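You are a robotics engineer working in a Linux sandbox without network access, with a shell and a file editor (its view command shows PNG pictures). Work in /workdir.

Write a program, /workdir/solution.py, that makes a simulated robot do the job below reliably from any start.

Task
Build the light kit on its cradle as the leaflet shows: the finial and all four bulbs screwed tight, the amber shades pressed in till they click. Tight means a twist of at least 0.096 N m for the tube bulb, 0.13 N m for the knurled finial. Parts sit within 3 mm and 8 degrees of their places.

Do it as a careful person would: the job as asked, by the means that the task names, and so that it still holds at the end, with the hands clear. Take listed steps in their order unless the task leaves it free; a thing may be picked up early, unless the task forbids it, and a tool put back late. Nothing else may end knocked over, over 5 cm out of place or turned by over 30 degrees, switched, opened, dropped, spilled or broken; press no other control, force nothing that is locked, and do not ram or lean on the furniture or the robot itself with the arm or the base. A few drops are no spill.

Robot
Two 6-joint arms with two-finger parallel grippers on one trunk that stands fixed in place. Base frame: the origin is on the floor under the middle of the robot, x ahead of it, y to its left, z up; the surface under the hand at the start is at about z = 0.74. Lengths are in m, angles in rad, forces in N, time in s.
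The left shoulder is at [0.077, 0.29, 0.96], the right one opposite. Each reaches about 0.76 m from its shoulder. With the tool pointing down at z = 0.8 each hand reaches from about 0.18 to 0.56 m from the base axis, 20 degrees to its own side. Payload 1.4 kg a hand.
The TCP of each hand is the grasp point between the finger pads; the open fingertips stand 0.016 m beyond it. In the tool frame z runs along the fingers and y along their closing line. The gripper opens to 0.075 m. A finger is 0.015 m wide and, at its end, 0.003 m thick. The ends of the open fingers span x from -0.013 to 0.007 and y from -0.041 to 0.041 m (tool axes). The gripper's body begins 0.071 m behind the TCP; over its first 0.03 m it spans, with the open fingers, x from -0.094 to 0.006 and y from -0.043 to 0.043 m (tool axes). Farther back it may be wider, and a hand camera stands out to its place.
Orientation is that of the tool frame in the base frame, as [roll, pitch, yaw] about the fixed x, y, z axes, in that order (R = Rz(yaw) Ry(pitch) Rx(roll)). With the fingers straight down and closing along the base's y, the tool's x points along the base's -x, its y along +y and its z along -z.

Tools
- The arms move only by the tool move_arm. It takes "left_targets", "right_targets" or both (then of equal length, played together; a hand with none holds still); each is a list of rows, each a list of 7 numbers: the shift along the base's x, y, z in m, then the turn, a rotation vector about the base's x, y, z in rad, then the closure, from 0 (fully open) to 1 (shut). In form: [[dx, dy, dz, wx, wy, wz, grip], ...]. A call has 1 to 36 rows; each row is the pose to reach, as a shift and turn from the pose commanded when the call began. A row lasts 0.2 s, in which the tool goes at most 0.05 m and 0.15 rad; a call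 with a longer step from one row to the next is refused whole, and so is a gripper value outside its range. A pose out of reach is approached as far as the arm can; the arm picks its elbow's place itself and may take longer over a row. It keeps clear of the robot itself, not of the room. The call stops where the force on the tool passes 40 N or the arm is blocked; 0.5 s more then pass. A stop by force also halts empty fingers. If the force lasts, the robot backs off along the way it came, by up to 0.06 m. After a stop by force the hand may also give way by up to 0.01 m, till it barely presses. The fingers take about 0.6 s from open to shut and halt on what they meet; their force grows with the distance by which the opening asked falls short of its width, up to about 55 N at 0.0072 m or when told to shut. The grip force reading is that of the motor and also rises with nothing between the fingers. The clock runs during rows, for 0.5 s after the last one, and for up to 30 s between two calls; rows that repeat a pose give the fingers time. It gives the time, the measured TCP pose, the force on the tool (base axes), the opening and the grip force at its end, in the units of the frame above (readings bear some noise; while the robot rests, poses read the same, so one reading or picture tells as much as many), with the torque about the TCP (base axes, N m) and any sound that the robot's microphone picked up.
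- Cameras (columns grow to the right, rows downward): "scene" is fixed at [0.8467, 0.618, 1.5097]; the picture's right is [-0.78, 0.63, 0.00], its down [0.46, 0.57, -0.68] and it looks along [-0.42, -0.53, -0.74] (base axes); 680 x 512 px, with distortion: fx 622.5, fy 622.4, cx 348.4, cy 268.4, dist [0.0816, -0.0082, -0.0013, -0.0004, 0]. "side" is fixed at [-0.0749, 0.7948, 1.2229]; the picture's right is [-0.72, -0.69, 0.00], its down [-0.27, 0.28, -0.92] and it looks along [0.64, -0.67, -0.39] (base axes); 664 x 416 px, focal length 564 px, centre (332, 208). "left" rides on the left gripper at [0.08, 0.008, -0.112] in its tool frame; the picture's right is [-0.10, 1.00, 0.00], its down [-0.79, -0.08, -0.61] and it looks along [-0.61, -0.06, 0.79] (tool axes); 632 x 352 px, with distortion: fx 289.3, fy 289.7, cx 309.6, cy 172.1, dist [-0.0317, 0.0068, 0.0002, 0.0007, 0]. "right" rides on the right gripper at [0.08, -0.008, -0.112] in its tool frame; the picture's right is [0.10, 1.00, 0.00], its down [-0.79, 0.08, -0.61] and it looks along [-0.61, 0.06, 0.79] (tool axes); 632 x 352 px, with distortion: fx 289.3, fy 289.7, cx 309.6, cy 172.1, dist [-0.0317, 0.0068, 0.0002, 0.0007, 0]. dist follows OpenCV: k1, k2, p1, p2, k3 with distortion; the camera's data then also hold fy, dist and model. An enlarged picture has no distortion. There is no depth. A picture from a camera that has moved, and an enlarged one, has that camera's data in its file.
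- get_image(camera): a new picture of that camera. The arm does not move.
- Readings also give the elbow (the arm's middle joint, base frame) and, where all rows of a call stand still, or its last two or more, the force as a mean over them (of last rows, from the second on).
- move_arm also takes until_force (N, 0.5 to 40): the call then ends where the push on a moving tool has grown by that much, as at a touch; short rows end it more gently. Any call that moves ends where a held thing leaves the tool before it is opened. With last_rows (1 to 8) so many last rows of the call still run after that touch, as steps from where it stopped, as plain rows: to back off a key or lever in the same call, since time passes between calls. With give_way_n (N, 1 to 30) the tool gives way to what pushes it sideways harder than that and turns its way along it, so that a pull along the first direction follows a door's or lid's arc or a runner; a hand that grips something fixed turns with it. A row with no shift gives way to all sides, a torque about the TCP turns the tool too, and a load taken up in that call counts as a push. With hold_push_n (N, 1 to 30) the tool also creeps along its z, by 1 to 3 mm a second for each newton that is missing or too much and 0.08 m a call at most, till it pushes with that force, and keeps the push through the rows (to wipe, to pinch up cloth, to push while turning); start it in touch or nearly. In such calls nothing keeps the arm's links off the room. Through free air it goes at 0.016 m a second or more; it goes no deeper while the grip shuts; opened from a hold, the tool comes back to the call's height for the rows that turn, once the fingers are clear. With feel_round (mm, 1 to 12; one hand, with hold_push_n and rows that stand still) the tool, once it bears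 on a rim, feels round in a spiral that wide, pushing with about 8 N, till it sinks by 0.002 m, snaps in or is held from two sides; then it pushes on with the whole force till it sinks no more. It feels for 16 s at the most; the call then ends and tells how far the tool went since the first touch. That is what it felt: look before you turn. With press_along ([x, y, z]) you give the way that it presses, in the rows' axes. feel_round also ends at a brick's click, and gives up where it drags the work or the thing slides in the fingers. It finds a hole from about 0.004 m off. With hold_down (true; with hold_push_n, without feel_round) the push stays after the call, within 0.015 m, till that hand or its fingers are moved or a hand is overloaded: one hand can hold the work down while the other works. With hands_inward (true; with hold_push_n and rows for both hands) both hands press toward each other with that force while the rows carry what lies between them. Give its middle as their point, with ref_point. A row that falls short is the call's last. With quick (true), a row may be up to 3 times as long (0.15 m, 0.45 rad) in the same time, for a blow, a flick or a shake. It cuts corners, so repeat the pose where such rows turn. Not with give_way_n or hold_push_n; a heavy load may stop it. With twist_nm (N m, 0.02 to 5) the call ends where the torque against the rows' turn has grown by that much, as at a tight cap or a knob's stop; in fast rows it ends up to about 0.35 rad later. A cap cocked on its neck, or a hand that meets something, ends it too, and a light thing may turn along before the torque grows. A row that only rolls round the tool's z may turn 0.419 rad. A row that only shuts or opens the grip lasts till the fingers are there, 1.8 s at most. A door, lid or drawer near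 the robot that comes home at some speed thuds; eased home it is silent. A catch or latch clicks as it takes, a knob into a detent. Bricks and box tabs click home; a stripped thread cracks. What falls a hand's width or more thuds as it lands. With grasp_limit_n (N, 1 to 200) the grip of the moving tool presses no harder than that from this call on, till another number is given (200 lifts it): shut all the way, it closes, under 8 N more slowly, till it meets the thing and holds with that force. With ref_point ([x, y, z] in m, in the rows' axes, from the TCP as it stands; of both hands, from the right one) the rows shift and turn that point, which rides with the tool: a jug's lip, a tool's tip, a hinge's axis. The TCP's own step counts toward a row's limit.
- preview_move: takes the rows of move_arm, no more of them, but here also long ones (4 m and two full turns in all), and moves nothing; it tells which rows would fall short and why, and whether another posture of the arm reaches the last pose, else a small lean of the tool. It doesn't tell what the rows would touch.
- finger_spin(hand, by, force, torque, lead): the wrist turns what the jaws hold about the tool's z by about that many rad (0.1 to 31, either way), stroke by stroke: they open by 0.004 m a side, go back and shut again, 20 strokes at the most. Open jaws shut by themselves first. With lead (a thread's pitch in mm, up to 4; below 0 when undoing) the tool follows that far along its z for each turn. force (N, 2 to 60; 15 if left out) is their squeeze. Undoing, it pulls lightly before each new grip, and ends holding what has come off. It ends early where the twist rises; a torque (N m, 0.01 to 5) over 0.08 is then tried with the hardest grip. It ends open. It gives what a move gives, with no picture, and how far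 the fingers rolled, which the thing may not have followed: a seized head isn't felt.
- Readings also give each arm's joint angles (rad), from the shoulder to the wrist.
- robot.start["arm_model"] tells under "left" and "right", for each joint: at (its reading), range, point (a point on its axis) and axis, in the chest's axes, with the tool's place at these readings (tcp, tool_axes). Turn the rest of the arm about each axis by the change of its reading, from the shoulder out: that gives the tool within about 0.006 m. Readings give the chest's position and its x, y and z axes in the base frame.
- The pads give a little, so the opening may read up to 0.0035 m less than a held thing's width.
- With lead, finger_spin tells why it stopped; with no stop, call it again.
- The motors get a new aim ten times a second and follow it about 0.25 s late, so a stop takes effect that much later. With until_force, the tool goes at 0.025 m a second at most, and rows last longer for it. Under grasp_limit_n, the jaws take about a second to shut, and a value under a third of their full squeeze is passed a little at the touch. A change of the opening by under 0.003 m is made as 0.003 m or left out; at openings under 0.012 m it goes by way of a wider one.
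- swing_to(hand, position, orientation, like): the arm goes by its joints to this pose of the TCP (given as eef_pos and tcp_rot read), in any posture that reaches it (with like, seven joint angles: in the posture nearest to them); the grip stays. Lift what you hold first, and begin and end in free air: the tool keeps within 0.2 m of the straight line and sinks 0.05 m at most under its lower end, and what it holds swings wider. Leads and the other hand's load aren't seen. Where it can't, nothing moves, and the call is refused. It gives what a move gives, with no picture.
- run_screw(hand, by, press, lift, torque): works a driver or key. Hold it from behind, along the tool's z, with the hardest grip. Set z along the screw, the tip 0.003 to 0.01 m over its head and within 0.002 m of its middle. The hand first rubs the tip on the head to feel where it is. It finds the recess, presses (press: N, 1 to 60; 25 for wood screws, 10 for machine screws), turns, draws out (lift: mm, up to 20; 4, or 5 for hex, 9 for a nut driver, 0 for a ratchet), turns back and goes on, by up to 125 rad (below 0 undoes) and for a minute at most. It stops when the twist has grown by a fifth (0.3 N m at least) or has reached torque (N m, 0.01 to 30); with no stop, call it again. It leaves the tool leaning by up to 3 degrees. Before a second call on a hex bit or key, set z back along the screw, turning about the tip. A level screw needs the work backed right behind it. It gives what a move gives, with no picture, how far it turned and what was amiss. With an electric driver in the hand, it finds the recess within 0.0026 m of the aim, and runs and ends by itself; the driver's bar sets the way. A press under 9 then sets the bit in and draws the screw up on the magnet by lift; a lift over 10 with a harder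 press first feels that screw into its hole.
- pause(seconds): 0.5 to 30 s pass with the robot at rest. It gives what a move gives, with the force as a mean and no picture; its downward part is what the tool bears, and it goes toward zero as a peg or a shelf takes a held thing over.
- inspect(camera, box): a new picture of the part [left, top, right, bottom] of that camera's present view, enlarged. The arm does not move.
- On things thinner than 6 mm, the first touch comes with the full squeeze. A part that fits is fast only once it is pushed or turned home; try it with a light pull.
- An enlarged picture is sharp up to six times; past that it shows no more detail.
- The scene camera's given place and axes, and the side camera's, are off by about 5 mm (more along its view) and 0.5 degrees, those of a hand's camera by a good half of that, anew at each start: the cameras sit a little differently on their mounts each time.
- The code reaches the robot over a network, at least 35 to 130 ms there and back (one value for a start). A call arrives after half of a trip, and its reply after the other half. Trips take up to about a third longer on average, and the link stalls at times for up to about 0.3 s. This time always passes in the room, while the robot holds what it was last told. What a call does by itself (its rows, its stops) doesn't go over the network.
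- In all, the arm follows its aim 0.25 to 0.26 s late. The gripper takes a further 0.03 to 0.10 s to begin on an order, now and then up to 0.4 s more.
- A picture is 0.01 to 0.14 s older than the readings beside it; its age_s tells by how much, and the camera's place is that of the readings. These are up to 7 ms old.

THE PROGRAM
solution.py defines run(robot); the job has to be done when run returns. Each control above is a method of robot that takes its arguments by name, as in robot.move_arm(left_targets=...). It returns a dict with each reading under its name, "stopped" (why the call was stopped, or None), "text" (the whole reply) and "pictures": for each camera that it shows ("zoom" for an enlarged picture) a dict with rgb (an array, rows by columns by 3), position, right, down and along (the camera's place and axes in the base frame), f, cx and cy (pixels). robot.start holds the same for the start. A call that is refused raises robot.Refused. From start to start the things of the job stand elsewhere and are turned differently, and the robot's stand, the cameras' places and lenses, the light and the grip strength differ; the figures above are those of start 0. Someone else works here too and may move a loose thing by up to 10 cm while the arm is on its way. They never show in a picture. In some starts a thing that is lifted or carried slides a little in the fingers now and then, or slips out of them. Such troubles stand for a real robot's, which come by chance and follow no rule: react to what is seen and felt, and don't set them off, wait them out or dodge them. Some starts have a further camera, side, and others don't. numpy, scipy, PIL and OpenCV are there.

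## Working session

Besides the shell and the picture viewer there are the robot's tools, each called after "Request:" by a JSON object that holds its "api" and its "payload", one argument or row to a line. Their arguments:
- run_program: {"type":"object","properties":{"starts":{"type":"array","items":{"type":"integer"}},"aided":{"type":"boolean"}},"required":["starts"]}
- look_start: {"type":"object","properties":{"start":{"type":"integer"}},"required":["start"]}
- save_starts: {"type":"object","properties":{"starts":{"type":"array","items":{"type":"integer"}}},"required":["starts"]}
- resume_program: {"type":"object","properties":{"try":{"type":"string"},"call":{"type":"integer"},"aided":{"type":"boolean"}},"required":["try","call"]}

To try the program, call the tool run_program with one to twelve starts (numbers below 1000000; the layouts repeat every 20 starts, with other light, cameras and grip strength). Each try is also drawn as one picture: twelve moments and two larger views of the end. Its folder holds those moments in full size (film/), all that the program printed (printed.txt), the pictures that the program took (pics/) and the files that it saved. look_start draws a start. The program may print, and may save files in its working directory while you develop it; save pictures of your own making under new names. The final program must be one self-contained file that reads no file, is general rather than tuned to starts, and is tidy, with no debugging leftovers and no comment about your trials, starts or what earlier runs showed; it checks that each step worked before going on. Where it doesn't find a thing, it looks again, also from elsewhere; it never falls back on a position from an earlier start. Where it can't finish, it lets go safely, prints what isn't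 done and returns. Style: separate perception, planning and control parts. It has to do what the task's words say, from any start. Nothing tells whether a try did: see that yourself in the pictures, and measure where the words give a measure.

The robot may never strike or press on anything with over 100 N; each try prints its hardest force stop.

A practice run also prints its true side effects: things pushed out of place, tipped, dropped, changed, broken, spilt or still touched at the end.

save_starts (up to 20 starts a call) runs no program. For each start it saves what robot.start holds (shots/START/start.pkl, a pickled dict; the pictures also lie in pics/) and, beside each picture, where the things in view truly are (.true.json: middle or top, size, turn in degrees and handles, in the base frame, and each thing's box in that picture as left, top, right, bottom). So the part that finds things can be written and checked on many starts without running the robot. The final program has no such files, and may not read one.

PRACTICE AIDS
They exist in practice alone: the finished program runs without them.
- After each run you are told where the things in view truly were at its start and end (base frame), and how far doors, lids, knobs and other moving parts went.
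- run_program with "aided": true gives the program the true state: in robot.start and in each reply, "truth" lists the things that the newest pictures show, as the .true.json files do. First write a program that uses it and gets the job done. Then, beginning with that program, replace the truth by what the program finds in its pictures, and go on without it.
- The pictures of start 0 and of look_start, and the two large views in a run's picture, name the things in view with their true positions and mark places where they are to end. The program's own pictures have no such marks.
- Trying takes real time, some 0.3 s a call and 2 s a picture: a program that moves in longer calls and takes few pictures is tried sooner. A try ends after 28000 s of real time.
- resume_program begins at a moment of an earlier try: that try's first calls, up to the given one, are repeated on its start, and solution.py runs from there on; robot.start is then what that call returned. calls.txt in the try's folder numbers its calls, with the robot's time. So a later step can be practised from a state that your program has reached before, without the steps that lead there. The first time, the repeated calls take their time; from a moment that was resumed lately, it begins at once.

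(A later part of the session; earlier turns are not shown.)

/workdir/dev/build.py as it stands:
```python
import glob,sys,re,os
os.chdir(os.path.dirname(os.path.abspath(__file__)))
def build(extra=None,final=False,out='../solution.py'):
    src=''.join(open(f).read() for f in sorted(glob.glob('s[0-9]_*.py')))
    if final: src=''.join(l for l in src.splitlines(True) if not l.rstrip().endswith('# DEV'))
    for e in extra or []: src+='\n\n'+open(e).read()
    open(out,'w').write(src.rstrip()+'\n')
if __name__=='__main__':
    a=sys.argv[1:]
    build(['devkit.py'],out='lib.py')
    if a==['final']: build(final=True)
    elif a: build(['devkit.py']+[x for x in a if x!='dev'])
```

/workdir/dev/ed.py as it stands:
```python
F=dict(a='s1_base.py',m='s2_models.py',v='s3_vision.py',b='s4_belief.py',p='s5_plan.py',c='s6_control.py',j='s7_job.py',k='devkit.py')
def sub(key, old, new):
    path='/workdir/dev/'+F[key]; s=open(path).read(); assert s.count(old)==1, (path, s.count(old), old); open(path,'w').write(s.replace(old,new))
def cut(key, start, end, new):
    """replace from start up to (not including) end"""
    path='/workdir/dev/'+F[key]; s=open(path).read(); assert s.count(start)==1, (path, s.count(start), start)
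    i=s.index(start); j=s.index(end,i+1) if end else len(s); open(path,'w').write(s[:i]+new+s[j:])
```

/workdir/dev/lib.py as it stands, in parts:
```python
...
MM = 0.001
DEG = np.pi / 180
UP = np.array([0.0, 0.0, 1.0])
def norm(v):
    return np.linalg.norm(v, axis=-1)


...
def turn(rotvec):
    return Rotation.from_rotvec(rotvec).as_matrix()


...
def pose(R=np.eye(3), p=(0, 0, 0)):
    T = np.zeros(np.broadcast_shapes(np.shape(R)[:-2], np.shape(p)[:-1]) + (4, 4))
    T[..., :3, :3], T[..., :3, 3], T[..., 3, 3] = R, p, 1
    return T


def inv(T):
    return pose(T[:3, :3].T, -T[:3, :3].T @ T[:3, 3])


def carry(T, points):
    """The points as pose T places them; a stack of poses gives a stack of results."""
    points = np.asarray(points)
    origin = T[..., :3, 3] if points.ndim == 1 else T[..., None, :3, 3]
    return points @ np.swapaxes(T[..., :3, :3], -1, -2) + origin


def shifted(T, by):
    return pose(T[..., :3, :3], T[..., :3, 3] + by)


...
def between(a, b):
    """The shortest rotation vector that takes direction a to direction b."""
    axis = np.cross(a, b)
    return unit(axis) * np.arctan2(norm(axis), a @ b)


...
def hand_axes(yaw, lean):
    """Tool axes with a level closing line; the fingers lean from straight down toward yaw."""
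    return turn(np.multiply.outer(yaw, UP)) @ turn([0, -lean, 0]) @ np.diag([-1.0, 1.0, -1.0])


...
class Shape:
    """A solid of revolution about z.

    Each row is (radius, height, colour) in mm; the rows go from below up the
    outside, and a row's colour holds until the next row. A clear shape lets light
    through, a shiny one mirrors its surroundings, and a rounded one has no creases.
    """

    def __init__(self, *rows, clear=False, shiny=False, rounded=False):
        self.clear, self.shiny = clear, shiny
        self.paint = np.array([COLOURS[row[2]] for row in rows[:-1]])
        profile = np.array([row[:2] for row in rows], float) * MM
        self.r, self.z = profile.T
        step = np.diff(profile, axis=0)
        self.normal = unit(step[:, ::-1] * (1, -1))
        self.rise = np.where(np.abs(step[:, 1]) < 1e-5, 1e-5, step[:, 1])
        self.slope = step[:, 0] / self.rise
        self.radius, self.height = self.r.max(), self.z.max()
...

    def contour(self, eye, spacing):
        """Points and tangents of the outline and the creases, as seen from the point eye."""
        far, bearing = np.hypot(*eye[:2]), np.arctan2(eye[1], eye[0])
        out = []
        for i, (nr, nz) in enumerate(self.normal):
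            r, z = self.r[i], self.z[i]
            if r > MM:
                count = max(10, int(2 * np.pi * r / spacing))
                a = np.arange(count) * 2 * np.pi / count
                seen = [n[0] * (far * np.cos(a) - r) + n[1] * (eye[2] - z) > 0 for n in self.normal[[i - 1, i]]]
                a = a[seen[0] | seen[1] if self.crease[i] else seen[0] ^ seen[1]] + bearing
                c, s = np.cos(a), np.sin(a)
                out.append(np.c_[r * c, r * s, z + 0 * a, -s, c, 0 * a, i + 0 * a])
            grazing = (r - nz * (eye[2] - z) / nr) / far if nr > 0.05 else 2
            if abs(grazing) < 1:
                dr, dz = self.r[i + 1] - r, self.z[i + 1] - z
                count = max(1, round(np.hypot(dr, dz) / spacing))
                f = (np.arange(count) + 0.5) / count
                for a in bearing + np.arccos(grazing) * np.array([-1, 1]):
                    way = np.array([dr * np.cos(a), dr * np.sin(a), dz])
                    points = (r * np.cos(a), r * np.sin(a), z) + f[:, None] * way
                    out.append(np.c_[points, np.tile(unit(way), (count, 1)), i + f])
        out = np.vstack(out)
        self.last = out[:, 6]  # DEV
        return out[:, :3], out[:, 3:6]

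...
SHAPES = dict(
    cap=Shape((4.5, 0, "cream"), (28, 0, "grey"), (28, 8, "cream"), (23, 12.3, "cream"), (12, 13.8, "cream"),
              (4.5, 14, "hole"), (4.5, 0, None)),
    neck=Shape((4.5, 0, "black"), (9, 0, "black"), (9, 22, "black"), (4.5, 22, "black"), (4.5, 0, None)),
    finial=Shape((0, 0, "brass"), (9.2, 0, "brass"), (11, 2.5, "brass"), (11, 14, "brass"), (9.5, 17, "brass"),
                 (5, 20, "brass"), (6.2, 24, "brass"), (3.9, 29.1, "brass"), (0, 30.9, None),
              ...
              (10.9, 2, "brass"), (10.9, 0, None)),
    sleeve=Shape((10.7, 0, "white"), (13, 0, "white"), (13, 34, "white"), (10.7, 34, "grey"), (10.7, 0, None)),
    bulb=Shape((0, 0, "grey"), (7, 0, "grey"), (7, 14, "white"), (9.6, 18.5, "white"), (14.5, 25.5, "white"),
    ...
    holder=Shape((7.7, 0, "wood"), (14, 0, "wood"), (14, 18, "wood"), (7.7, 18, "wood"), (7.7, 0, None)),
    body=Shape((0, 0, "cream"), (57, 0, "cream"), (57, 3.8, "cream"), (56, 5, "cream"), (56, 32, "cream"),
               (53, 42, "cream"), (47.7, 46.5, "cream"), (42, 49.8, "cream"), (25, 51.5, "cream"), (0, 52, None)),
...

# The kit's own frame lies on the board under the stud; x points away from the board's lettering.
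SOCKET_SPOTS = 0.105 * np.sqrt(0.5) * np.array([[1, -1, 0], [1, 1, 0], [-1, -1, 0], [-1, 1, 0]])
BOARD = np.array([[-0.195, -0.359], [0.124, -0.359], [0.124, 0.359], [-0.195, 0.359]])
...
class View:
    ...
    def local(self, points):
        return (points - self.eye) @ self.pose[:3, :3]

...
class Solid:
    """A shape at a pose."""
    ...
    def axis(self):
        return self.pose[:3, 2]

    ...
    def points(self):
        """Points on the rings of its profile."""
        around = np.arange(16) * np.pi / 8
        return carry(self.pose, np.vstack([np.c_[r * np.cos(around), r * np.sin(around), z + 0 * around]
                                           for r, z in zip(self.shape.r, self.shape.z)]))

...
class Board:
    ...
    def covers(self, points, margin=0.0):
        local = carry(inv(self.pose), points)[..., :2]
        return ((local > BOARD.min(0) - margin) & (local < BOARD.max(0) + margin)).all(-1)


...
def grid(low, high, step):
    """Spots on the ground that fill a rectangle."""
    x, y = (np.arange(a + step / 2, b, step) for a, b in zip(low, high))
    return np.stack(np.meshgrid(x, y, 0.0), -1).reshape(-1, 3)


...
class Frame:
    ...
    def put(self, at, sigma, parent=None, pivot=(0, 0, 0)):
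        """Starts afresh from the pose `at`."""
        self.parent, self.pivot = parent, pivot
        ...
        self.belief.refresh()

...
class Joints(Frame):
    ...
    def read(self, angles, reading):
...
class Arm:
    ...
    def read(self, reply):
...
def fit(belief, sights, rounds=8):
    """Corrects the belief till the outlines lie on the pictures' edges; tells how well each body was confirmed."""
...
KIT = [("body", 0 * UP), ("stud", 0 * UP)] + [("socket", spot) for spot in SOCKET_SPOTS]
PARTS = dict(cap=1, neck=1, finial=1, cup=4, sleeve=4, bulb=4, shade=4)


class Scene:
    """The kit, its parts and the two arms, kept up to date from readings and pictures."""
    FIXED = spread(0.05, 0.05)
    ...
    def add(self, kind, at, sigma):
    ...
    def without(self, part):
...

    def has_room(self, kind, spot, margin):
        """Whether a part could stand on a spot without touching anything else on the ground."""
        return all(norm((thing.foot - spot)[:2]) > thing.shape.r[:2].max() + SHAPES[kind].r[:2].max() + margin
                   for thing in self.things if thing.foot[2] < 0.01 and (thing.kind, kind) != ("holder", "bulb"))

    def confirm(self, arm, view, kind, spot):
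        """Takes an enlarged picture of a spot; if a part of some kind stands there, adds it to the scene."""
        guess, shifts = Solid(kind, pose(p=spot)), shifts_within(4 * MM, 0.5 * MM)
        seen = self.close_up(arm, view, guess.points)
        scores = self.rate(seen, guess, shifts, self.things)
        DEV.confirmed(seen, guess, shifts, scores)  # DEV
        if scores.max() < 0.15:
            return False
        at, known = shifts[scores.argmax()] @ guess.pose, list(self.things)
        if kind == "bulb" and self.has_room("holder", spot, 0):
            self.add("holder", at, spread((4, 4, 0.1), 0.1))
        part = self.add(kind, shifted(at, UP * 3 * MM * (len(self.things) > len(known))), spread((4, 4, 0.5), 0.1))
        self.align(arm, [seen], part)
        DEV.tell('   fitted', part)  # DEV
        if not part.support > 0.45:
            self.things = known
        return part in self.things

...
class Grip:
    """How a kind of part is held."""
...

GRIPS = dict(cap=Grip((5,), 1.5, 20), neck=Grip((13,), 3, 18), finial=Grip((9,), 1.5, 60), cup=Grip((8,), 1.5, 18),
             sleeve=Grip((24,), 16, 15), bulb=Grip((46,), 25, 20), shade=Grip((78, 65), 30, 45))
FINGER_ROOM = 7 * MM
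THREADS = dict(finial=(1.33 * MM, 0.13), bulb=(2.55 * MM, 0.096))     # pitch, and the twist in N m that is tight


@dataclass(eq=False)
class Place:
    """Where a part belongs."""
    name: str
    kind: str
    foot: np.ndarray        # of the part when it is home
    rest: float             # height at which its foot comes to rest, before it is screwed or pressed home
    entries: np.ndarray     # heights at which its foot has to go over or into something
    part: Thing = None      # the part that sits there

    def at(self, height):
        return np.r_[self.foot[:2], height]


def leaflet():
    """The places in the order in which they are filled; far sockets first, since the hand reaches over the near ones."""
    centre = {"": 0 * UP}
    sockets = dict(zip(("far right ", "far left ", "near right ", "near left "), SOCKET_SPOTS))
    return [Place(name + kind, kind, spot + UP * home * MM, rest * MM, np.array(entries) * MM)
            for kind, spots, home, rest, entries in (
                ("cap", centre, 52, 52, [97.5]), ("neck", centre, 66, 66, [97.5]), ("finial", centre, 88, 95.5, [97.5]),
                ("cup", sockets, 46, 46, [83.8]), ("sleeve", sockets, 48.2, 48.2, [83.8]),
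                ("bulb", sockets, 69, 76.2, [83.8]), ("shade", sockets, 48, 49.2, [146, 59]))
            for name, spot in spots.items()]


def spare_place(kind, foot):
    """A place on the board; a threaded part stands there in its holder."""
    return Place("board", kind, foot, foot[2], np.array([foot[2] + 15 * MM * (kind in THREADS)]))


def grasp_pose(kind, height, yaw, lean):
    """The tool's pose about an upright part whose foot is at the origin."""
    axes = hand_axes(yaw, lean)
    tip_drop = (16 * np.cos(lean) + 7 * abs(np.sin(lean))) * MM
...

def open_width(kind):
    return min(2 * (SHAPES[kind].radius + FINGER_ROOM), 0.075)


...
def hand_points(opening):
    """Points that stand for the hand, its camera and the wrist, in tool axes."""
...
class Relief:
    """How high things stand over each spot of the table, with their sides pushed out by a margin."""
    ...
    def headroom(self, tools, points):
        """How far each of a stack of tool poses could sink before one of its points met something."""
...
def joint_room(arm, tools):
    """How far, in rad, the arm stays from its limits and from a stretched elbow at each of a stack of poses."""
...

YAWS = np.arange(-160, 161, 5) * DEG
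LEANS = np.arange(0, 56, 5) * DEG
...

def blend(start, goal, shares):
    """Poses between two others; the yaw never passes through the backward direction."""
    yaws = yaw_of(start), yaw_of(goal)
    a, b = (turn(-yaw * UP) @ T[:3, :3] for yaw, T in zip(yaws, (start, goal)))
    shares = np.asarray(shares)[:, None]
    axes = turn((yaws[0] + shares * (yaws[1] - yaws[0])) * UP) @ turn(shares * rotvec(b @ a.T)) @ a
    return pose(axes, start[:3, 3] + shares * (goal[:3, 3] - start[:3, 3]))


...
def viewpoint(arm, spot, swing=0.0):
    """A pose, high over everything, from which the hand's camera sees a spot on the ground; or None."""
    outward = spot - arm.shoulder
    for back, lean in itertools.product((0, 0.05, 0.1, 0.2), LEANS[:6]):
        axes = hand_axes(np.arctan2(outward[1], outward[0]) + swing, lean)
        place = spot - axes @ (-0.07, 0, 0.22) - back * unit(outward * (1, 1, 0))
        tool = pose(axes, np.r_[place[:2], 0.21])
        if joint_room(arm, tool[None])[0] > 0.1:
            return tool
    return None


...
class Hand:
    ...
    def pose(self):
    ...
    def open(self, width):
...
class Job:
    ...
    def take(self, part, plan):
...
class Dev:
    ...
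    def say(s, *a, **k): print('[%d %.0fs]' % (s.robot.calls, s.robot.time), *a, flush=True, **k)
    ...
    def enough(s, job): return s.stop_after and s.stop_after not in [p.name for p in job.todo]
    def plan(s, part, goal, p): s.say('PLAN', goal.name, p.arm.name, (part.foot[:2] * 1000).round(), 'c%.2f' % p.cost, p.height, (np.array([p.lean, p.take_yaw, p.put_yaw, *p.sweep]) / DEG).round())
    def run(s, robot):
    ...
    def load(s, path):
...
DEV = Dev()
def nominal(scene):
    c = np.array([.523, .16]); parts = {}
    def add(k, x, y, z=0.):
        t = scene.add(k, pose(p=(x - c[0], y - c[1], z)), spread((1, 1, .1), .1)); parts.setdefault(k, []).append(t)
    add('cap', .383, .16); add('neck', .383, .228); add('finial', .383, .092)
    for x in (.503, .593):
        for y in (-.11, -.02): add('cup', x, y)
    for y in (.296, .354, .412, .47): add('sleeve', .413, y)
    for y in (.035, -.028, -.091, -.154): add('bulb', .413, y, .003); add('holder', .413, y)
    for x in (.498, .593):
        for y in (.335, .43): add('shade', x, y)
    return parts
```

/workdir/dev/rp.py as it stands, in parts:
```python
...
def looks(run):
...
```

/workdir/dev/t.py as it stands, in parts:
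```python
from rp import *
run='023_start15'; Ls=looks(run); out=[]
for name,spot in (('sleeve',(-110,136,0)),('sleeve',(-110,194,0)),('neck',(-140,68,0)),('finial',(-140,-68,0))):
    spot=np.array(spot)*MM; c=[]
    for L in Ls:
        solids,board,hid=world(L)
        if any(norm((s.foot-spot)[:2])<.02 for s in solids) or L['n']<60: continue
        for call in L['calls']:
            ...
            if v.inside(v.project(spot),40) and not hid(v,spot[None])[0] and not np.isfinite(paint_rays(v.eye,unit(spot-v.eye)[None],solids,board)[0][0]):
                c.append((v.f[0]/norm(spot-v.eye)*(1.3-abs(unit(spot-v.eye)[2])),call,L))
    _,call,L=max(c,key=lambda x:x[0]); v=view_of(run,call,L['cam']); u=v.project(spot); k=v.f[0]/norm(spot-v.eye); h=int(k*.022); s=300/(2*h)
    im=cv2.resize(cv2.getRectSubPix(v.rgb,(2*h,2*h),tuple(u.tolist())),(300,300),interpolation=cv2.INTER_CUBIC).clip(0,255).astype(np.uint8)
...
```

View /workdir/tmp/a.png

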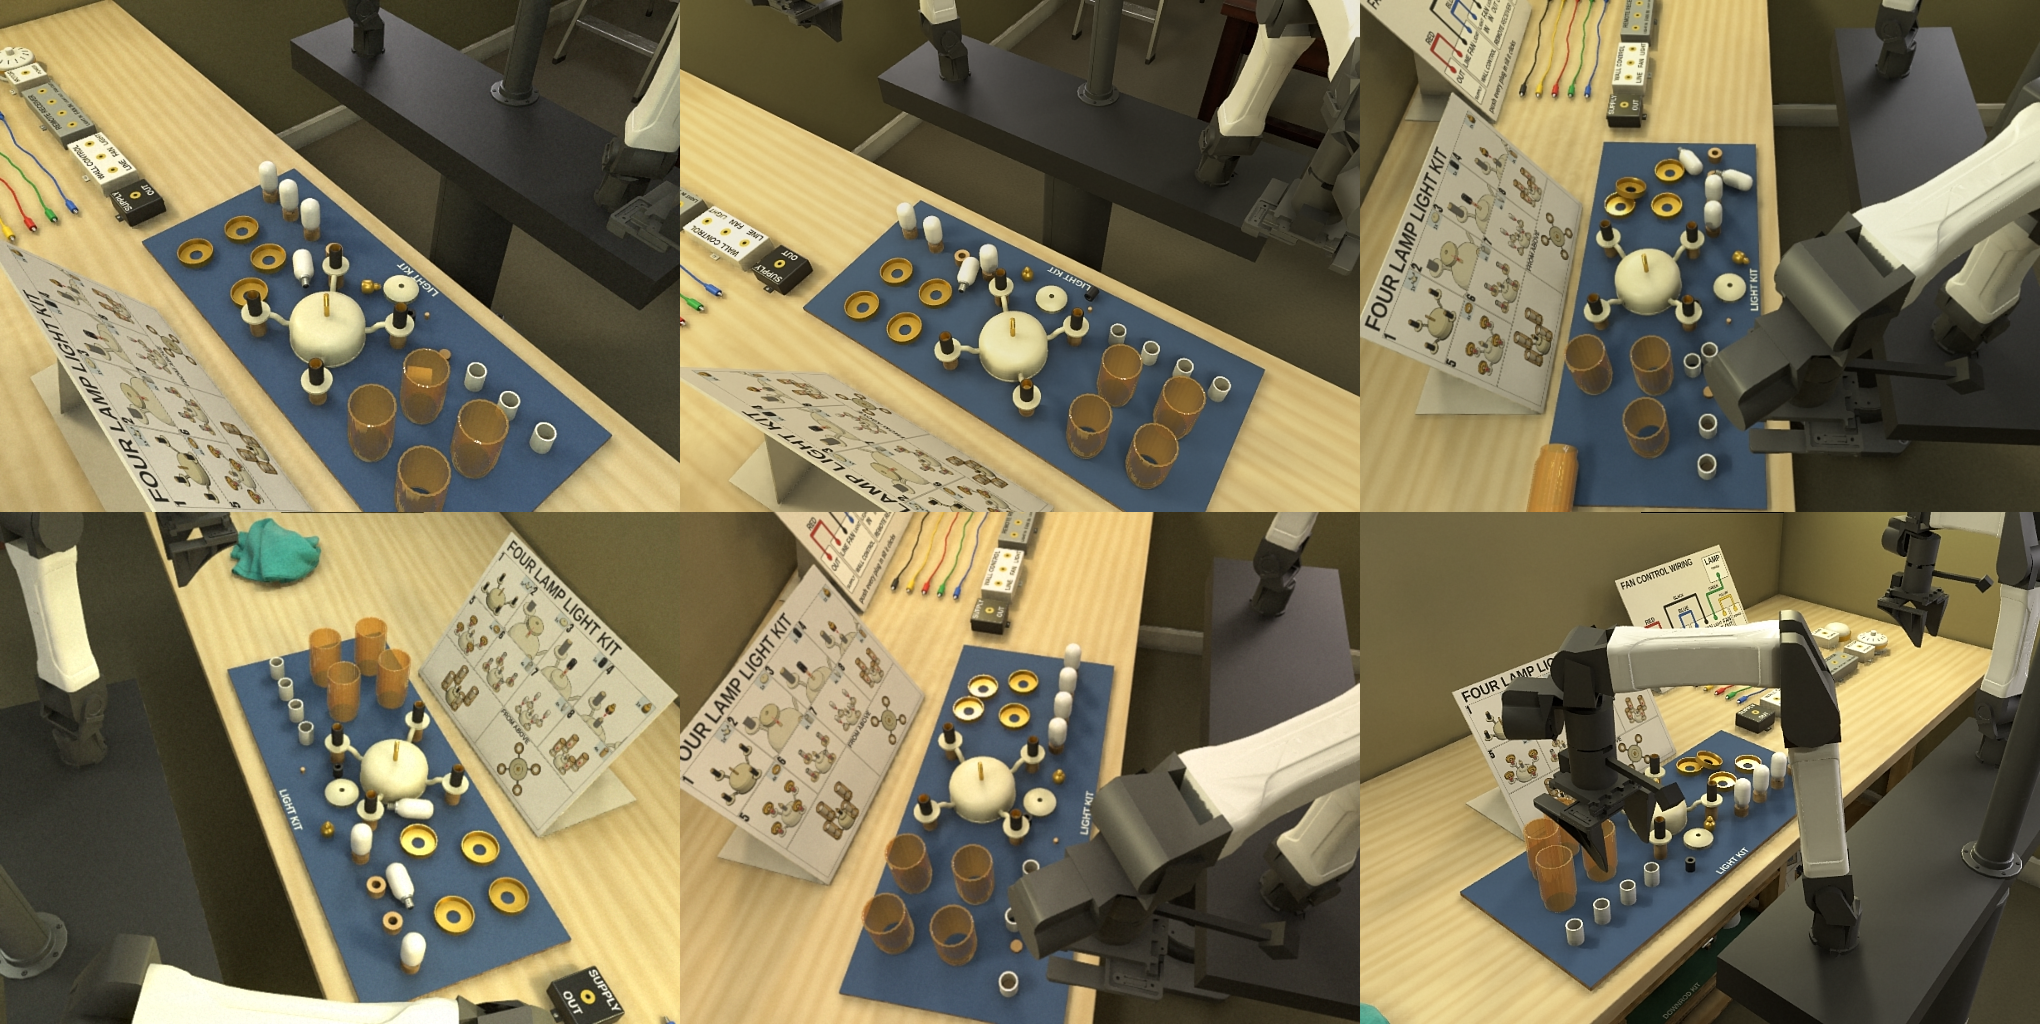

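```bash
cd /workdir/dev; rm ../tmp/a.png; python3 - <<'E'
s=open('t.py').read()
s=s.replace("run='023_start15'; Ls=looks(run); out=[]","out=[]; RL=[(r,L) for r in ('023_start15','024_start4','024_start6','024_start0') for L in looks(r)]")
s=s.replace("for L in Ls:","for run,L in RL:").replace(" or L['n']<60"," or L['n']<25").replace(",call,L))",",call,L,run))").replace("_,call,L=max","_,call,L,run=max")
s=s.replace("    _,call,L,run","    if not c: continue\n    _,call,L,run")
open('t.py','w').write(s)
E
python3 t.py
```

```text
(no output)
```

View /workdir/tmp/a.png

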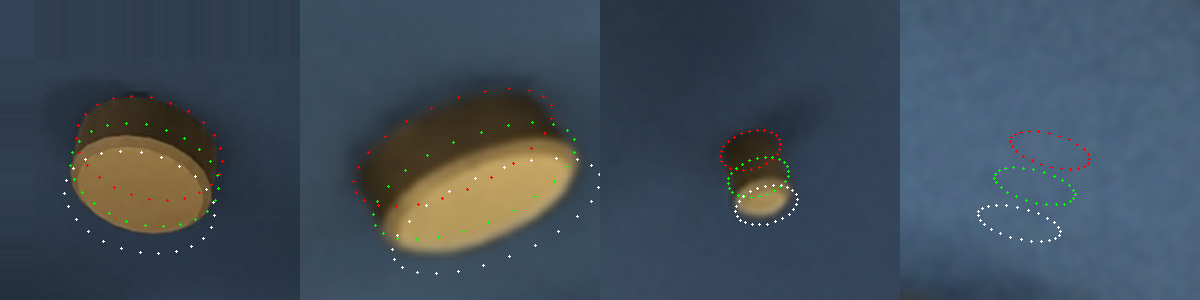

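```bash
cd /workdir/dev; mkdir -p old; cp s?_*.py old/; python3 - <<'E'
from ed import *
sub('m','''    through, a shiny one mirrors its surroundings, and a rounded one has no creases.
    """

    def __init__(self, *rows, clear=False, shiny=False, rounded=False):
        self.clear, self.shiny = clear, shiny''','''    through, a shiny one mirrors its surroundings, and a rounded one has no creases.
    """

    def __init__(self, *rows, clear=False, shiny=False, rounded=False, ends_alike=False):
        self.clear, self.shiny, self.ends_alike = clear, shiny, ends_alike''')
sub('m','''    def contour(self, eye, spacing):
        """Points and tangents of the outline and the creases''','''    def lowest(self, at):
        """The height of its lowest point at a pose, or at each of a stack of poses."""
        upward = at[..., 2, 2, None]
        return at[..., 2, 3] + (self.z * upward - self.r * np.sqrt(np.maximum(1 - upward ** 2, 0))).min(-1)

    def resting(self, spot, tilt, direction=0.0):
        """Its pose with its middle over a spot on the ground, and its top tilted toward a direction."""
        axes = turn(direction * UP) @ turn([0, tilt, 0])
        return pose(axes, spot - axes[:, 2] * (1, 1, 0) * self.height / 2 - UP * self.lowest(pose(axes)))

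    def contour(self, eye, spacing):
        """Points and tangents of the outline and the creases''')
sub('m','''(4.5, 22, "black"), (4.5, 0, None)),''','''(4.5, 22, "black"), (4.5, 0, None),
               ends_alike=True),''')
sub('m','''(10.7, 34, "grey"), (10.7, 0, None)),''','''(10.7, 34, "grey"), (10.7, 0, None),
                 ends_alike=True),''')
sub('m','''    body=Shape(''','''    peg=Shape((0, 0, "wood"), (8.8, 0, "wood"), (8.8, 7, "wood"), (0, 7, None)),
    pin=Shape((0, 0, "wood"), (3.7, 0, "wood"), (3.7, 9, "wood"), (0, 9, None)),
    body=Shape(''')
sub('m','''
# The kit's own frame''','''PARTS = dict(cap=1, neck=1, finial=1, cup=4, sleeve=4, bulb=4, shade=4)
STANDS = dict(bulb="holder", sleeve="peg", neck="pin")      # what keeps a part upright on the board
HOLDER_FLOOR = 3 * MM

# The kit's own frame''')
sub('b','''PARTS = dict(cap=1, neck=1, finial=1, cup=4, sleeve=4, bulb=4, shade=4)
''','')

cut('p','GRIPS = dict(','def open_width','''GRIPS = dict(cap=Grip((5,), 1.5, 20), neck=Grip((13,), 3, 18), finial=Grip((9,), 1.5, 60), cup=Grip((8,), 1.5, 18),
             sleeve=Grip((24, 12), 16, 15), bulb=Grip((46, 58, 35), 25, 20), shade=Grip((78, 65), 30, 45))
FINGER_ROOM = 7 * MM
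THREADS = dict(finial=(1.33 * MM, 0.13), bulb=(2.55 * MM, 0.096))     # pitch, and the twist in N m that is tight
ANGLES = np.arange(-180, 180, 5) * DEG


@dataclass(eq=False)
class Place:
    """Where a part belongs."""
    name: str
    kind: str
    home: np.ndarray        # the part's pose when it is home
    rest: float             # height at which its foot comes to rest, before it is screwed or pressed home
    entries: np.ndarray     # heights at which its foot has to go over or into something
    part: Thing = None      # the part that sits there

    @property
    def foot(self):
        return self.home[:3, 3]

    def at(self, height):
        return shifted(self.home, UP * (height - self.foot[2]))


def leaflet():
    """The places in the order in which they are filled; far sockets first, since the hand reaches over the near ones."""
    centre = {"": 0 * UP}
    sockets = dict(zip(("far right ", "far left ", "near right ", "near left "), SOCKET_SPOTS))
    return [Place(name + kind, kind, pose(p=spot + UP * home * MM), rest * MM, np.array(entries) * MM)
            for kind, spots, home, rest, entries in (
                ("cap", centre, 52, 52, [97.5]), ("neck", centre, 66, 66, [97.5]), ("finial", centre, 88, 95.5, [97.5]),
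                ("cup", sockets, 46, 46, [83.8]), ("sleeve", sockets, 48.2, 48.2, [83.8]),
                ("bulb", sockets, 69, 76.2, [83.8]), ("shade", sockets, 48, 49.2, [146, 59]))
            for name, spot in spots.items()]


def spare_place(kind, at):
    """A place on the board; a part that stands there may have to go onto its stand."""
    stand = SHAPES[STANDS[kind]].height if kind in STANDS and at[2, 2] > 0.9 else -1
    return Place("board", kind, at, at[2, 3], np.array([max(at[2, 3], stand)]))


@dataclass(frozen=True)
class Hold:
    """How the fingers hold a part: at a height above its foot, and leaning from its axis by an angle."""
    kind: str
    height: float
    lean: float

    @functools.cached_property
    def setback(self):
        """How far the TCP stays behind that point, so that the fingertips keep off what the part rests on."""
        axes, shape = hand_axes(0, self.lean), SHAPES[self.kind]
        tips = np.array([(7, 0, 16), (-9, 0, 16)]) * MM @ axes.T
        rests = ((-UP, self.height - GRIPS[self.kind].floor * MM, 0.45), (UP, shape.height - self.height - 1.5 * MM, 0.6),
                 (np.array([np.sign(self.lean), 0, 0]), shape.radius - 1.5 * MM, 0.7))
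        return max([0] + [((tips @ down).max() - room) / (down @ axes[:, 2])
                          for down, room, least in rests if down @ axes[:, 2] > least])

    def tool(self, at, spin):
        """The tool's pose about a part at a pose, turned by an angle, or each of several, round the part's axis."""
        axes = hand_axes(spin, self.lean)
        return at @ pose(axes, UP * self.height - axes[..., 2] * self.setback)

    def carrying(self, part, at, spin):
        """The tool's pose that brings the part between its fingers, as it is seen to sit there, to a pose."""
        axes = self.tool(at, spin)[:3, :3]
        axes = turn(between(axes @ part.local[:3, 2], at[:3, 2])) @ axes
        return pose(axes, at[:3, 3] - axes @ part.local[:3, 3])

    def rise(self, at):
        """How far over its grip the hand waits while it looks at a part at a pose."""
        return Solid(self.kind, at).points[:, 2].max() - carry(at, UP * self.height)[2] + 30 * MM


''')
cut('p','YAWS = np.arange','def blend','''class Room:
    """Tells where a hand that is opened for some kind of part fits in between solids."""

    def __init__(self, kind, solids, margin):
        self.tight, self.wide = Relief(solids, margin), Relief(solids, 10 * MM)
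        self.points = hand_points(open_width(kind))
        self.bulk = self.points[self.points[:, 2] < -0.045]

    def costs(self, tools):
        """For a stack of tool poses: from 0 (plenty of room) to 1 (hardly any); inf where the hand doesn't fit."""
        costs = np.where(self.tight.headroom(tools, self.bulk) > 4 * MM, 0.0, np.inf)
        tools, ok = tools[costs == 0], costs == 0
        costs[ok] = np.where(self.tight.headroom(tools, self.points) > 0.5 * MM,
                             np.clip(1 - self.wide.headroom(tools, self.bulk) / (10 * MM), 0, 1), np.inf)
        return costs


class Site:
    """A pose in which a part is taken or set down; `rise` is how far the hand has to go up to get clear of it."""

    def __init__(self, at, room, rise=None):
        self.at, self.room, self.rise, self.known = at, room, rise, {}

    def costs(self, arm, hold):
        """What it costs to work here with each of ANGLES as the spin; inf where it can't be done."""
        if (arm, hold) not in self.known:
            self.known[arm, hold] = costs = np.full(len(ANGLES), np.inf)
            tools = hold.tool(self.at, ANGLES)
            ok = np.flatnonzero((tools[:, 2, 2] < -np.cos(56 * DEG)) & (np.abs(tools[:, 2, 1]) < 0.3))
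            if len(ok):
                costs[ok] = self.strain(arm, tools[ok], self.rise or hold.rise(self.at))
                costs[costs < np.inf] += self.room.costs(tools[costs < np.inf])
        return self.known[arm, hold]

    @staticmethod
    def strain(arm, tools, rise):
        """How awkward each of a stack of tool poses is for an arm."""
        room = np.minimum(joint_room(arm, tools), joint_room(arm, shifted(tools, UP * rise)))
        outward = tools[:, :3, 3] - arm.shoulder
        return np.where(room > 0.08, 5 * np.maximum(0.25 - room, 0) + 0.75 * np.arccos(np.clip(-tools[:, 2, 2], 0, 1)) ** 2
                        + 10 * tools[:, 2, 1] ** 2 + 0.3 * (yaw_of(tools) - np.arctan2(outward[:, 1], outward[:, 0])) ** 2,
                        np.inf)


def widest_sweep(costs):
    """The ends of the longest run of spins that can all be used."""
    runs = [list(run) for usable, run in itertools.groupby(range(len(ANGLES)), lambda k: costs[k] < np.inf) if usable]
    run = max(runs, key=len)
    return ANGLES[run[0]], ANGLES[run[-1]]


@dataclass
class Transfer:
    """How one arm takes a part and sets it down."""
    cost: float
    arm: Arm
    hold: Hold
    take_spin: float
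    put_spin: float
    sweep: tuple


@functools.cache
def holds_for(kind):
    """The ways to hold a kind of part, each with its cost."""
    holds = {Hold(kind, height * MM, lean): 0.5 * rank + 0.5 * (lean < -DEG)
             for rank, height in enumerate(GRIPS[kind].heights) for lean in ANGLES}
    return {hold: cost for hold, cost in holds.items() if hold.setback < 14.5 * MM}


def plan_transfers(arms, kind, source, target, screwed=False):
    """All the ways in which some arms can bring a part from one site to another."""
    tilts = [np.arccos(np.clip(site.at[2, 2], -1, 1)) for site in (source, target)]
    plans = []
    for arm, (hold, cost) in itertools.product(arms, holds_for(kind).items()):
        if max(abs(abs(hold.lean) - tilt) for tilt in tilts) > 56 * DEG:
            continue
        if (put := target.costs(arm, hold)).min() < np.inf and (take := source.costs(arm, hold)).min() < np.inf:
            sweep = widest_sweep(put)
            if not screwed or np.ptp(sweep) > 33 * DEG:
                cost += take.min() + put.min() + (1.5 / np.ptp(sweep) if screwed else 0)
                plans.append(Transfer(cost, arm, hold, ANGLES[take.argmin()], ANGLES[put.argmin()], sweep))
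    return plans


def spare_poses(scene, part, lying):
    """Poses in which a part could be left on the board, those between the arms first."""
    shape, others = part.shape, scene.without(part)
    midway = np.mean([arm.shoulder for arm in scene.arms.values()], 0) + (0.38, 0, 0)
    if part.kind == "bulb" and not lying:
        spots = [thing.foot + UP * HOLDER_FLOOR for thing in others if thing.kind == "holder"]
        spots = [spot for spot in spots if scene.has_room(spot, 0.016, [t for t in others if t.kind != "holder"])]
    else:
        radius = part.bound if lying else shape.radius
        spots = grid(BOARD.min(0) + max(radius, 0.03), BOARD.max(0) - max(radius, 0.03), 0.02 if lying else 0.015)
        spots = [spot for spot in spots if scene.has_room(spot, radius + 0.014, others)]
    spots = sorted(spots, key=lambda spot: norm(spot - midway))[:80]
    if lying:
        return [shape.resting(spot, np.pi / 2, direction) for spot in spots for direction in ANGLES[::6]]
    return [pose(p=spot) for spot in spots]


def plan_supply(scene, place, active, margin):
    """Which loose part to bring where next to fill a place: the part, the place it goes to, and the transfer; or None.

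    A part that can't be brought there in one go is stood on the board first, or laid there the right way round.
    """
    kind, arms, screwed = place.kind, list(scene.arms.values()), place.kind in THREADS
    parts = [thing for thing in scene.things if thing.kind == kind and not thing.mounted]
    parts = [part for part in parts if norm((part.foot - place.foot)[:2]) < 0.03] or parts
    sources = {part: Site(part.pose, Room(kind, scene.without(part), margin)) for part in parts}
    room = sources[parts[0]].room if len(parts) == 1 else Room(kind, scene.things, margin)
    target = Site(place.at(place.rest), room, place.entries[0] - place.rest + 0.03)
    options = [(plan.cost + 0.3 * (plan.arm is not active) - 3 * norm(part.foot - plan.arm.shoulder), part, place, plan)
               for part in parts for plan in plan_transfers(arms, kind, sources[part], target, screwed)]
    for part in parts:
        stages = {target: 0.0}
        for lying in (False, True):
            if options:
                break
            onward = dict(list(stages.items())[:7])
            for at in spare_poses(scene, part, lying):
                spare = Site(at, sources[part].room)
                rest = [plan.cost + cost for site, cost in onward.items()
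                        for plan in plan_transfers(arms, kind, spare, site, screwed and site is target)]
                if rest:
                    stages[spare] = min(rest) + 1
                    options += [(plan.cost + min(rest), part, spare_place(kind, at), plan)
                                for plan in plan_transfers(arms, kind, sources[part], spare)]
                if len({id(option[2].home) for option in options}) >= 8:
                    break
    return min(options, key=lambda option: option[0])[1:] if options else None


def plan_work(scene, place, active, margin):
    """The best way to grip the part at a place in order to screw or press it home, or None."""
    at, room = place.at(place.part.foot[2]), Room(place.kind, scene.without(place.part), margin)
    plans = plan_transfers(scene.arms.values(), place.kind, Site(at, room), Site(at, room, 0.01), place.kind in THREADS)
    return min(plans, key=lambda plan: plan.cost + (plan.arm is not active), default=None)


def yaw_of(tool):
    return np.arctan2(-tool[..., 0, 1], tool[..., 1, 1])


''')
sub('p','LEANS[:6]','np.arange(0, 26, 5) * DEG')
cut('b','    def has_room','    def confirm','''    @staticmethod
    def has_room(spot, radius, solids):
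        """Whether a circle on the ground is free of the lower parts of some solids."""
        for solid in solids:
            rings = carry(solid.pose, np.outer(np.linspace(0, solid.shape.height, 5), UP))
            if (norm((rings - spot)[:, :2]) < radius + solid.shape.radius)[rings[:, 2] < 0.035].any():
                return False
        return True

''')
sub('k','''def plan(s, part, goal, p): s.say('PLAN', goal.name, p.arm.name, (part.foot[:2] * 1000).round(), 'c%.2f' % p.cost, p.height, (np.array([p.lean, p.take_yaw, p.put_yaw, *p.sweep]) / DEG).round())''',
'''def plan(s, part, goal, p): s.say('PLAN', s.describe(part, goal, p))
    def describe(s, part, goal, p):
        ends = [p.hold.tool(T, spin) for T, spin in ((part.pose, p.take_spin), (goal.home, p.put_spin))]
        return '%s %s %s%s c%.2f h%.0f l%.0f b%.0f %s %s' % (goal.name + (str((goal.foot * 1000).round()) + str(goal.home[:3, 2].round(1)) if goal.name == 'board' else ''), p.arm.name, (part.foot[:2] * 1000).round(), '' if part.axis[2] > .99 else part.axis.round(2), p.cost, p.hold.height * 1000, p.hold.lean / DEG, p.hold.setback * 1000,
            ' '.join('%.0f/%.0f' % (yaw_of(T) / DEG, np.arctan2(-T[2, 0], -T[2, 2]) / DEG) for T in ends), (np.array(p.sweep) / DEG).round())''')
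sub('k',"add('sleeve', .413, y)","add('sleeve', .413, y); add('peg', .413, y)")
sub('k',"add('neck', .383, .228);","add('neck', .383, .228); add('pin', .383, .228);")
E
python3 build.py; cat > dry.py <<'E'
from lib import *
import time
class R: pass
def fresh(st):
    r=R(); r.start=pickle.load(open(f'../shots/{st}/start.pkl','rb'))
    sc=Scene(r); sc.base.put(pose(p=(-.523,-.16,-.749)),Scene.FIXED)
    for k,p in KIT: sc.add(k,pose(p=p),Scene.FIXED).mounted=True
    nominal(sc); return sc
def fill(sc,place,active,say=True):
    hops=[]
    for _ in range(4):
        t=time.time(); f=plan_supply(sc,place,active,3*MM) or plan_supply(sc,place,active,MM)
        if not f: return hops+['NONE %.0fs'%(time.time()-t)],active
        part,goal,p=f; active=p.arm; hops.append(DEV.describe(*f)+' %.1fs'%(time.time()-t))
        part.put(goal.home,Scene.FIXED)
        if goal is place:
            part.mounted=True; place.part=part
            if place.kind in THREADS or place.kind=='shade': hops.append('work '+DEV.describe(part,place,plan_work(sc,place,active,3*MM)).split(' c')[-1])
            break
    return hops,active
if __name__=='__main__':
  for st in map(int,sys.argv[1:]):
    sc=fresh(st); active=sc.arms['left']
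    for place in leaflet():
        hops,active=fill(sc,place,active); print(' | '.join(hops))
E
python3 dry.py 3
```

```text
cap left [-140.    0.] c0.36 h5 l15 b14 -25/15 -15/15 [-100.   65.] 0.1s
neck left [-140.   68.] c0.18 h13 l20 b8 -10/20 -15/20 [-100.   65.] 0.2s
finial left [-140.  -68.] c0.81 h9 l25 b11 -35/25 -15/25 [-100.   65.] 0.1s | work 0.62 h9 l20 b11 -15/20 -15/20 [-115.   80.]
far right cup left [ -20. -180.] c1.19 h8 l35 b13 -5/35 -20/35 [-55. -15.] 0.2s
far left cup left [ -20. -270.] c1.80 h8 l40 b13 -85/40 20/40 [15. 55.] 0.1s
near right cup right [  70. -270.] c0.41 h8 l30 b13 20/30 45/30 [ 0. 90.] 0.2s
board[ -23. -156.    0.][0. 0. 1.] right [  70. -180.] c1.08 h8 l40 b13 35/40 95/40 [ 85. 105.] 1.0s | near left cup left [ -23. -156.] c0.54 h8 l20 b12 -20/20 -10/20 [-115.   95.] 0.1s
far right sleeve left [-110.  310.] c0.73 h24 l40 b11 25/40 -20/40 [-65.  20.] 0.2s
far left sleeve left [-110.  252.] c0.42 h24 l30 b11 20/30 -5/30 [-55.  40.] 0.2s
near right sleeve left [-110.  136.] c0.14 h24 l15 b10 20/15 -30/15 [-140.   80.] 0.3s
near left sleeve left [-110.  194.] c0.22 h24 l20 b10 -10/20 -10/20 [-115.  100.] 0.2s
far right bulb left [-110. -314.] c1.90 h46 l45 b4 -25/45 -20/45 [-70.  25.] 0.5s | work 1.74 h46 l45 b4 -20/45 -20/45 [-75.  30.]
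far left bulb left [-110. -251.] c1.43 h46 l35 b0 -55/35 -5/35 [-55.  45.] 0.6s | work 1.31 h46 l35 b0 -5/35 -5/35 [-65.  50.]
near right bulb left [-110. -188.] c0.49 h46 l15 b0 -45/15 -30/15 [-140.   80.] 1.0s | work 0.49 h46 l15 b0 -30/15 -30/15 [-140.   80.]
near left bulb left [-110. -125.] c0.52 h46 l5 b0 -75/5 -10/5 [-125.  105.] 0.6s | work 0.39 h46 l5 b0 -10/5 -10/5 [-125.  105.]
far right shade left [-25. 270.] c1.15 h78 l50 b0 10/50 -20/50 [-55. -20.] 0.3s | work 0.93 h78 l45 b0 -20/45 -20/45 [-70. -20.]
far left shade left [ 70. 270.] c0.94 h78 l45 b0 10/45 -20/45 [-50. -20.] 0.3s | work 0.59 h78 l35 b0 -20/35 -20/35 [-60. -15.]
near right shade left [-25. 175.] c0.29 h78 l25 b0 5/25 -30/25 [-90.  35.] 0.4s | work 0.10 h78 l15 b0 -30/15 -30/15 [-140.   80.]
near left shade left [ 70. 175.] c0.64 h78 l35 b0 -25/35 -10/35 [-85.  65.] 0.2s | work 0.01 h78 l5 b0 -10/5 -10/5 [-125.  105.]
```

```bash
cd /workdir/dev; cat > t.py <<'E'
from dry import *
rng=np.random.default_rng(int(sys.argv[1])); kinds=sys.argv[2].split(','); N=int(sys.argv[3])
def clash(part,others):
    P=part.points; P=np.vstack([P,carry(part.pose,np.outer(np.linspace(0,part.shape.height,9),UP))]+[ (P[i:i+16]+P[i+16:i+32])/2 for i in range(0,len(P)-16,16)])
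    for o in others:
        q=carry(inv(o.pose),P); r=norm(q[:,:2]); s=o.shape; k=np.argmax(s.z)
        if ((q[:,2]>-1e-3)&(q[:,2]<s.height)&(r<np.interp(q[:,2],s.z[1:k+1]+np.arange(k)*1e-6,s.r[1:k+1]))).any(): return True
for kind in kinds:
  for trial in range(N):
    sc=fresh(int(rng.integers(20))); todo=leaflet(); place=rng.choice([p for p in todo if p.kind==kind])
    for p in todo[:todo.index(place)]:
        part=max((t for t in sc.things if t.kind==p.kind and not t.mounted),key=lambda t:abs(t.foot[1])); part.put(p.home,Scene.FIXED); part.mounted=True
    same=[t for t in sc.things if t.kind==kind and not t.mounted]; part=max(same,key=lambda t:abs(t.foot[1])); o=part.foot*(1,1,0)
    for t in same:
        if t is not part: t.mounted=True
    while True:
        spot=o+np.r_[rng.normal(size=2)*(.02+part.bound*.6),0]
        if not sc.board.covers(spot,-.01): continue
        part.put(part.shape.resting(spot,np.pi if kind in('cup','cap') else np.pi/2,rng.uniform(-np.pi,np.pi)),Scene.FIXED)
        if not clash(part,sc.without(part)): break
    hops,_=fill(sc,place,sc.arms['left'])
    print(kind,(spot[:2]*1000).round(),' | '.join(h.split('] c')[0][:28]+' '+' '.join(h.split(' c')[-1].split(' ')[1:6])+' '+h.split()[-1] if 'NONE' not in h else h for h in hops if not h.startswith('work')),flush=True)
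E
(timeout 550 python3 t.py 1 neck,finial,sleeve 5 > ../tmp/o1 2>&1 &  timeout 550 python3 t.py 2 bulb,shade,cup 5 > ../tmp/o2 2>&1; wait); cat ../tmp/o1 ../tmp/o2 | sed 's/  */ /g' | cut -c1-260
```

```text
neck [-117. 77.] neck left [-106. 74.][-0.9 h13 l-45 b12 -18/45 90/-45 0.1s
neck [-114. 81.] NONE 56s
neck [-124. 47.] neck left [-122. 36.][-0.2 h13 l-45 b12 -76/45 90/-45 0.1s
neck [-154. 85.] NONE 53s
neck [-162. 61.] board[-155. -10. 9.][0. h13 l135 b14 90/45 90/45 54.4s | neck left [-155. -10.][0. 1 h13 l-55 b12 -90/35 90/-55 0.1s
finial [-149. -27.] finial right [-133. -29.][- h9 l55 b13 173/-35 35/55 0.1s
finial [-153. -61.] finial right [-138. -64.][- h9 l55 b13 169/-35 35/55 0.1s
finial [-144. -2.] board[-147. -66. 11.][-0. h9 l100 b8 44/10 -120/10 8.2s | finial left [-147. -66.][-0 h9 l50 b13 -120/-40 -15/50 0.1s
finial [-76. -48.] NONE 47s
finial [-156. -120.] finial left [-142. -114.][-0 h9 l45 b12 -158/-45 -15/45 0.1s
sleeve [-150. 172.] board[-158. -156. 0.][0. h24 l-50 b14 94/40 -135/-50 3.5s | near right sleeve left [-158 h24 l15 b10 -40/15 -30/15 0.3s
sleeve [-127. 155.] board[ -44. -124. 13.][ 0. h24 l115 b7 66/25 -60/25 18.8s | near left sleeve right [ -44 h24 l55 b12 -60/-35 55/55 0.1s
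sleeve [-137. 160.] near left sleeve left [-131. h24 l55 b12 -111/-35 -10/55 0.1s
sleeve [-145. 340.] board[-140. -150. 13.][-0. h24 l85 b5 136/-5 -150/-5 11.3s | far right sleeve left [-140. h24 l45 b12 -150/-45 -20/45 0.1s
sleeve [-142. 216.] board[-140. -70. 13.][-0. h12 l-70 b6 101/20 30/20 22.9s | far left sleeve left [-140. h24 l45 b12 -150/-45 20/45 0.1s
bulb [ -29. -200.] board[-110. -251. 3.][0. h46 l-50 b3 68/40 -60/-50 0.6s | far left bulb left [-110. -2 h46 l35 b0 -55/35 -5/35 0.3s
bulb [ -72. -306.] board[-110. -314. 3.][0. h35 l-55 b11 -39/35 -170/-55 0.3s | far right bulb left [-110. - h46 l45 b4 -25/45 -20/45 0.2s
bulb [-155. -90.] board[ -4. -169. 16.][ 0. h46 l130 b3 -10/40 -90/40 29.1s | near left bulb right [ -4. h46 l55 b5 -90/-35 55/55 0.2s
bulb [ -72. -182.] board[ -4. -281. 16.][-0. h46 l120 b3 65/30 120/30 33.3s | near right bulb right [ -4. h35 l55 b9 120/-35 45/55 0.2s
bulb [ -71. -176.] board[ -24. -129. 16.][ 0. h46 l115 b3 -22/25 -90/25 21.8s | near left bulb right [ -24. h46 l55 b5 -90/-35 55/55 0.2s
shade [ 11. 144.] board[ -7. -161. 29.][ 0. h78 l140 b0 -58/50 -90/50 15.6s | board[ -53. -171. 0.][0. h78 l45 b0 -90/-45 35/45 1.3s | near left shade left [ -53. h78 l25 b0 -40/25 -10/25 0.2s
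shade [-67. 211.] near right shade left [-46. h78 l-55 b0 65/35 -140/-55 0.1s
shade [-40. 137.] near right shade left [-29. h78 l50 b0 102/-40 -30/50 0.1s
shade [-67. 263.] far right shade left [-43. 2 h78 l50 b0 118/-40 -20/50 0.1s
shade [-71. 258.] board[ -53. -171. 0.][0. h78 l-45 b0 2/45 -150/-45 1.1s | far right shade left [ -53. h78 l50 b0 -50/50 -20/50 0.1s
cup [ -47. -296.] NONE 8s
cup [ -30. -165.] NONE 20s
cup [ -56. -257.] NONE 7s
cup [ 64. -217.] NONE 22s
cup [ -18. -298.] NONE 8s
```

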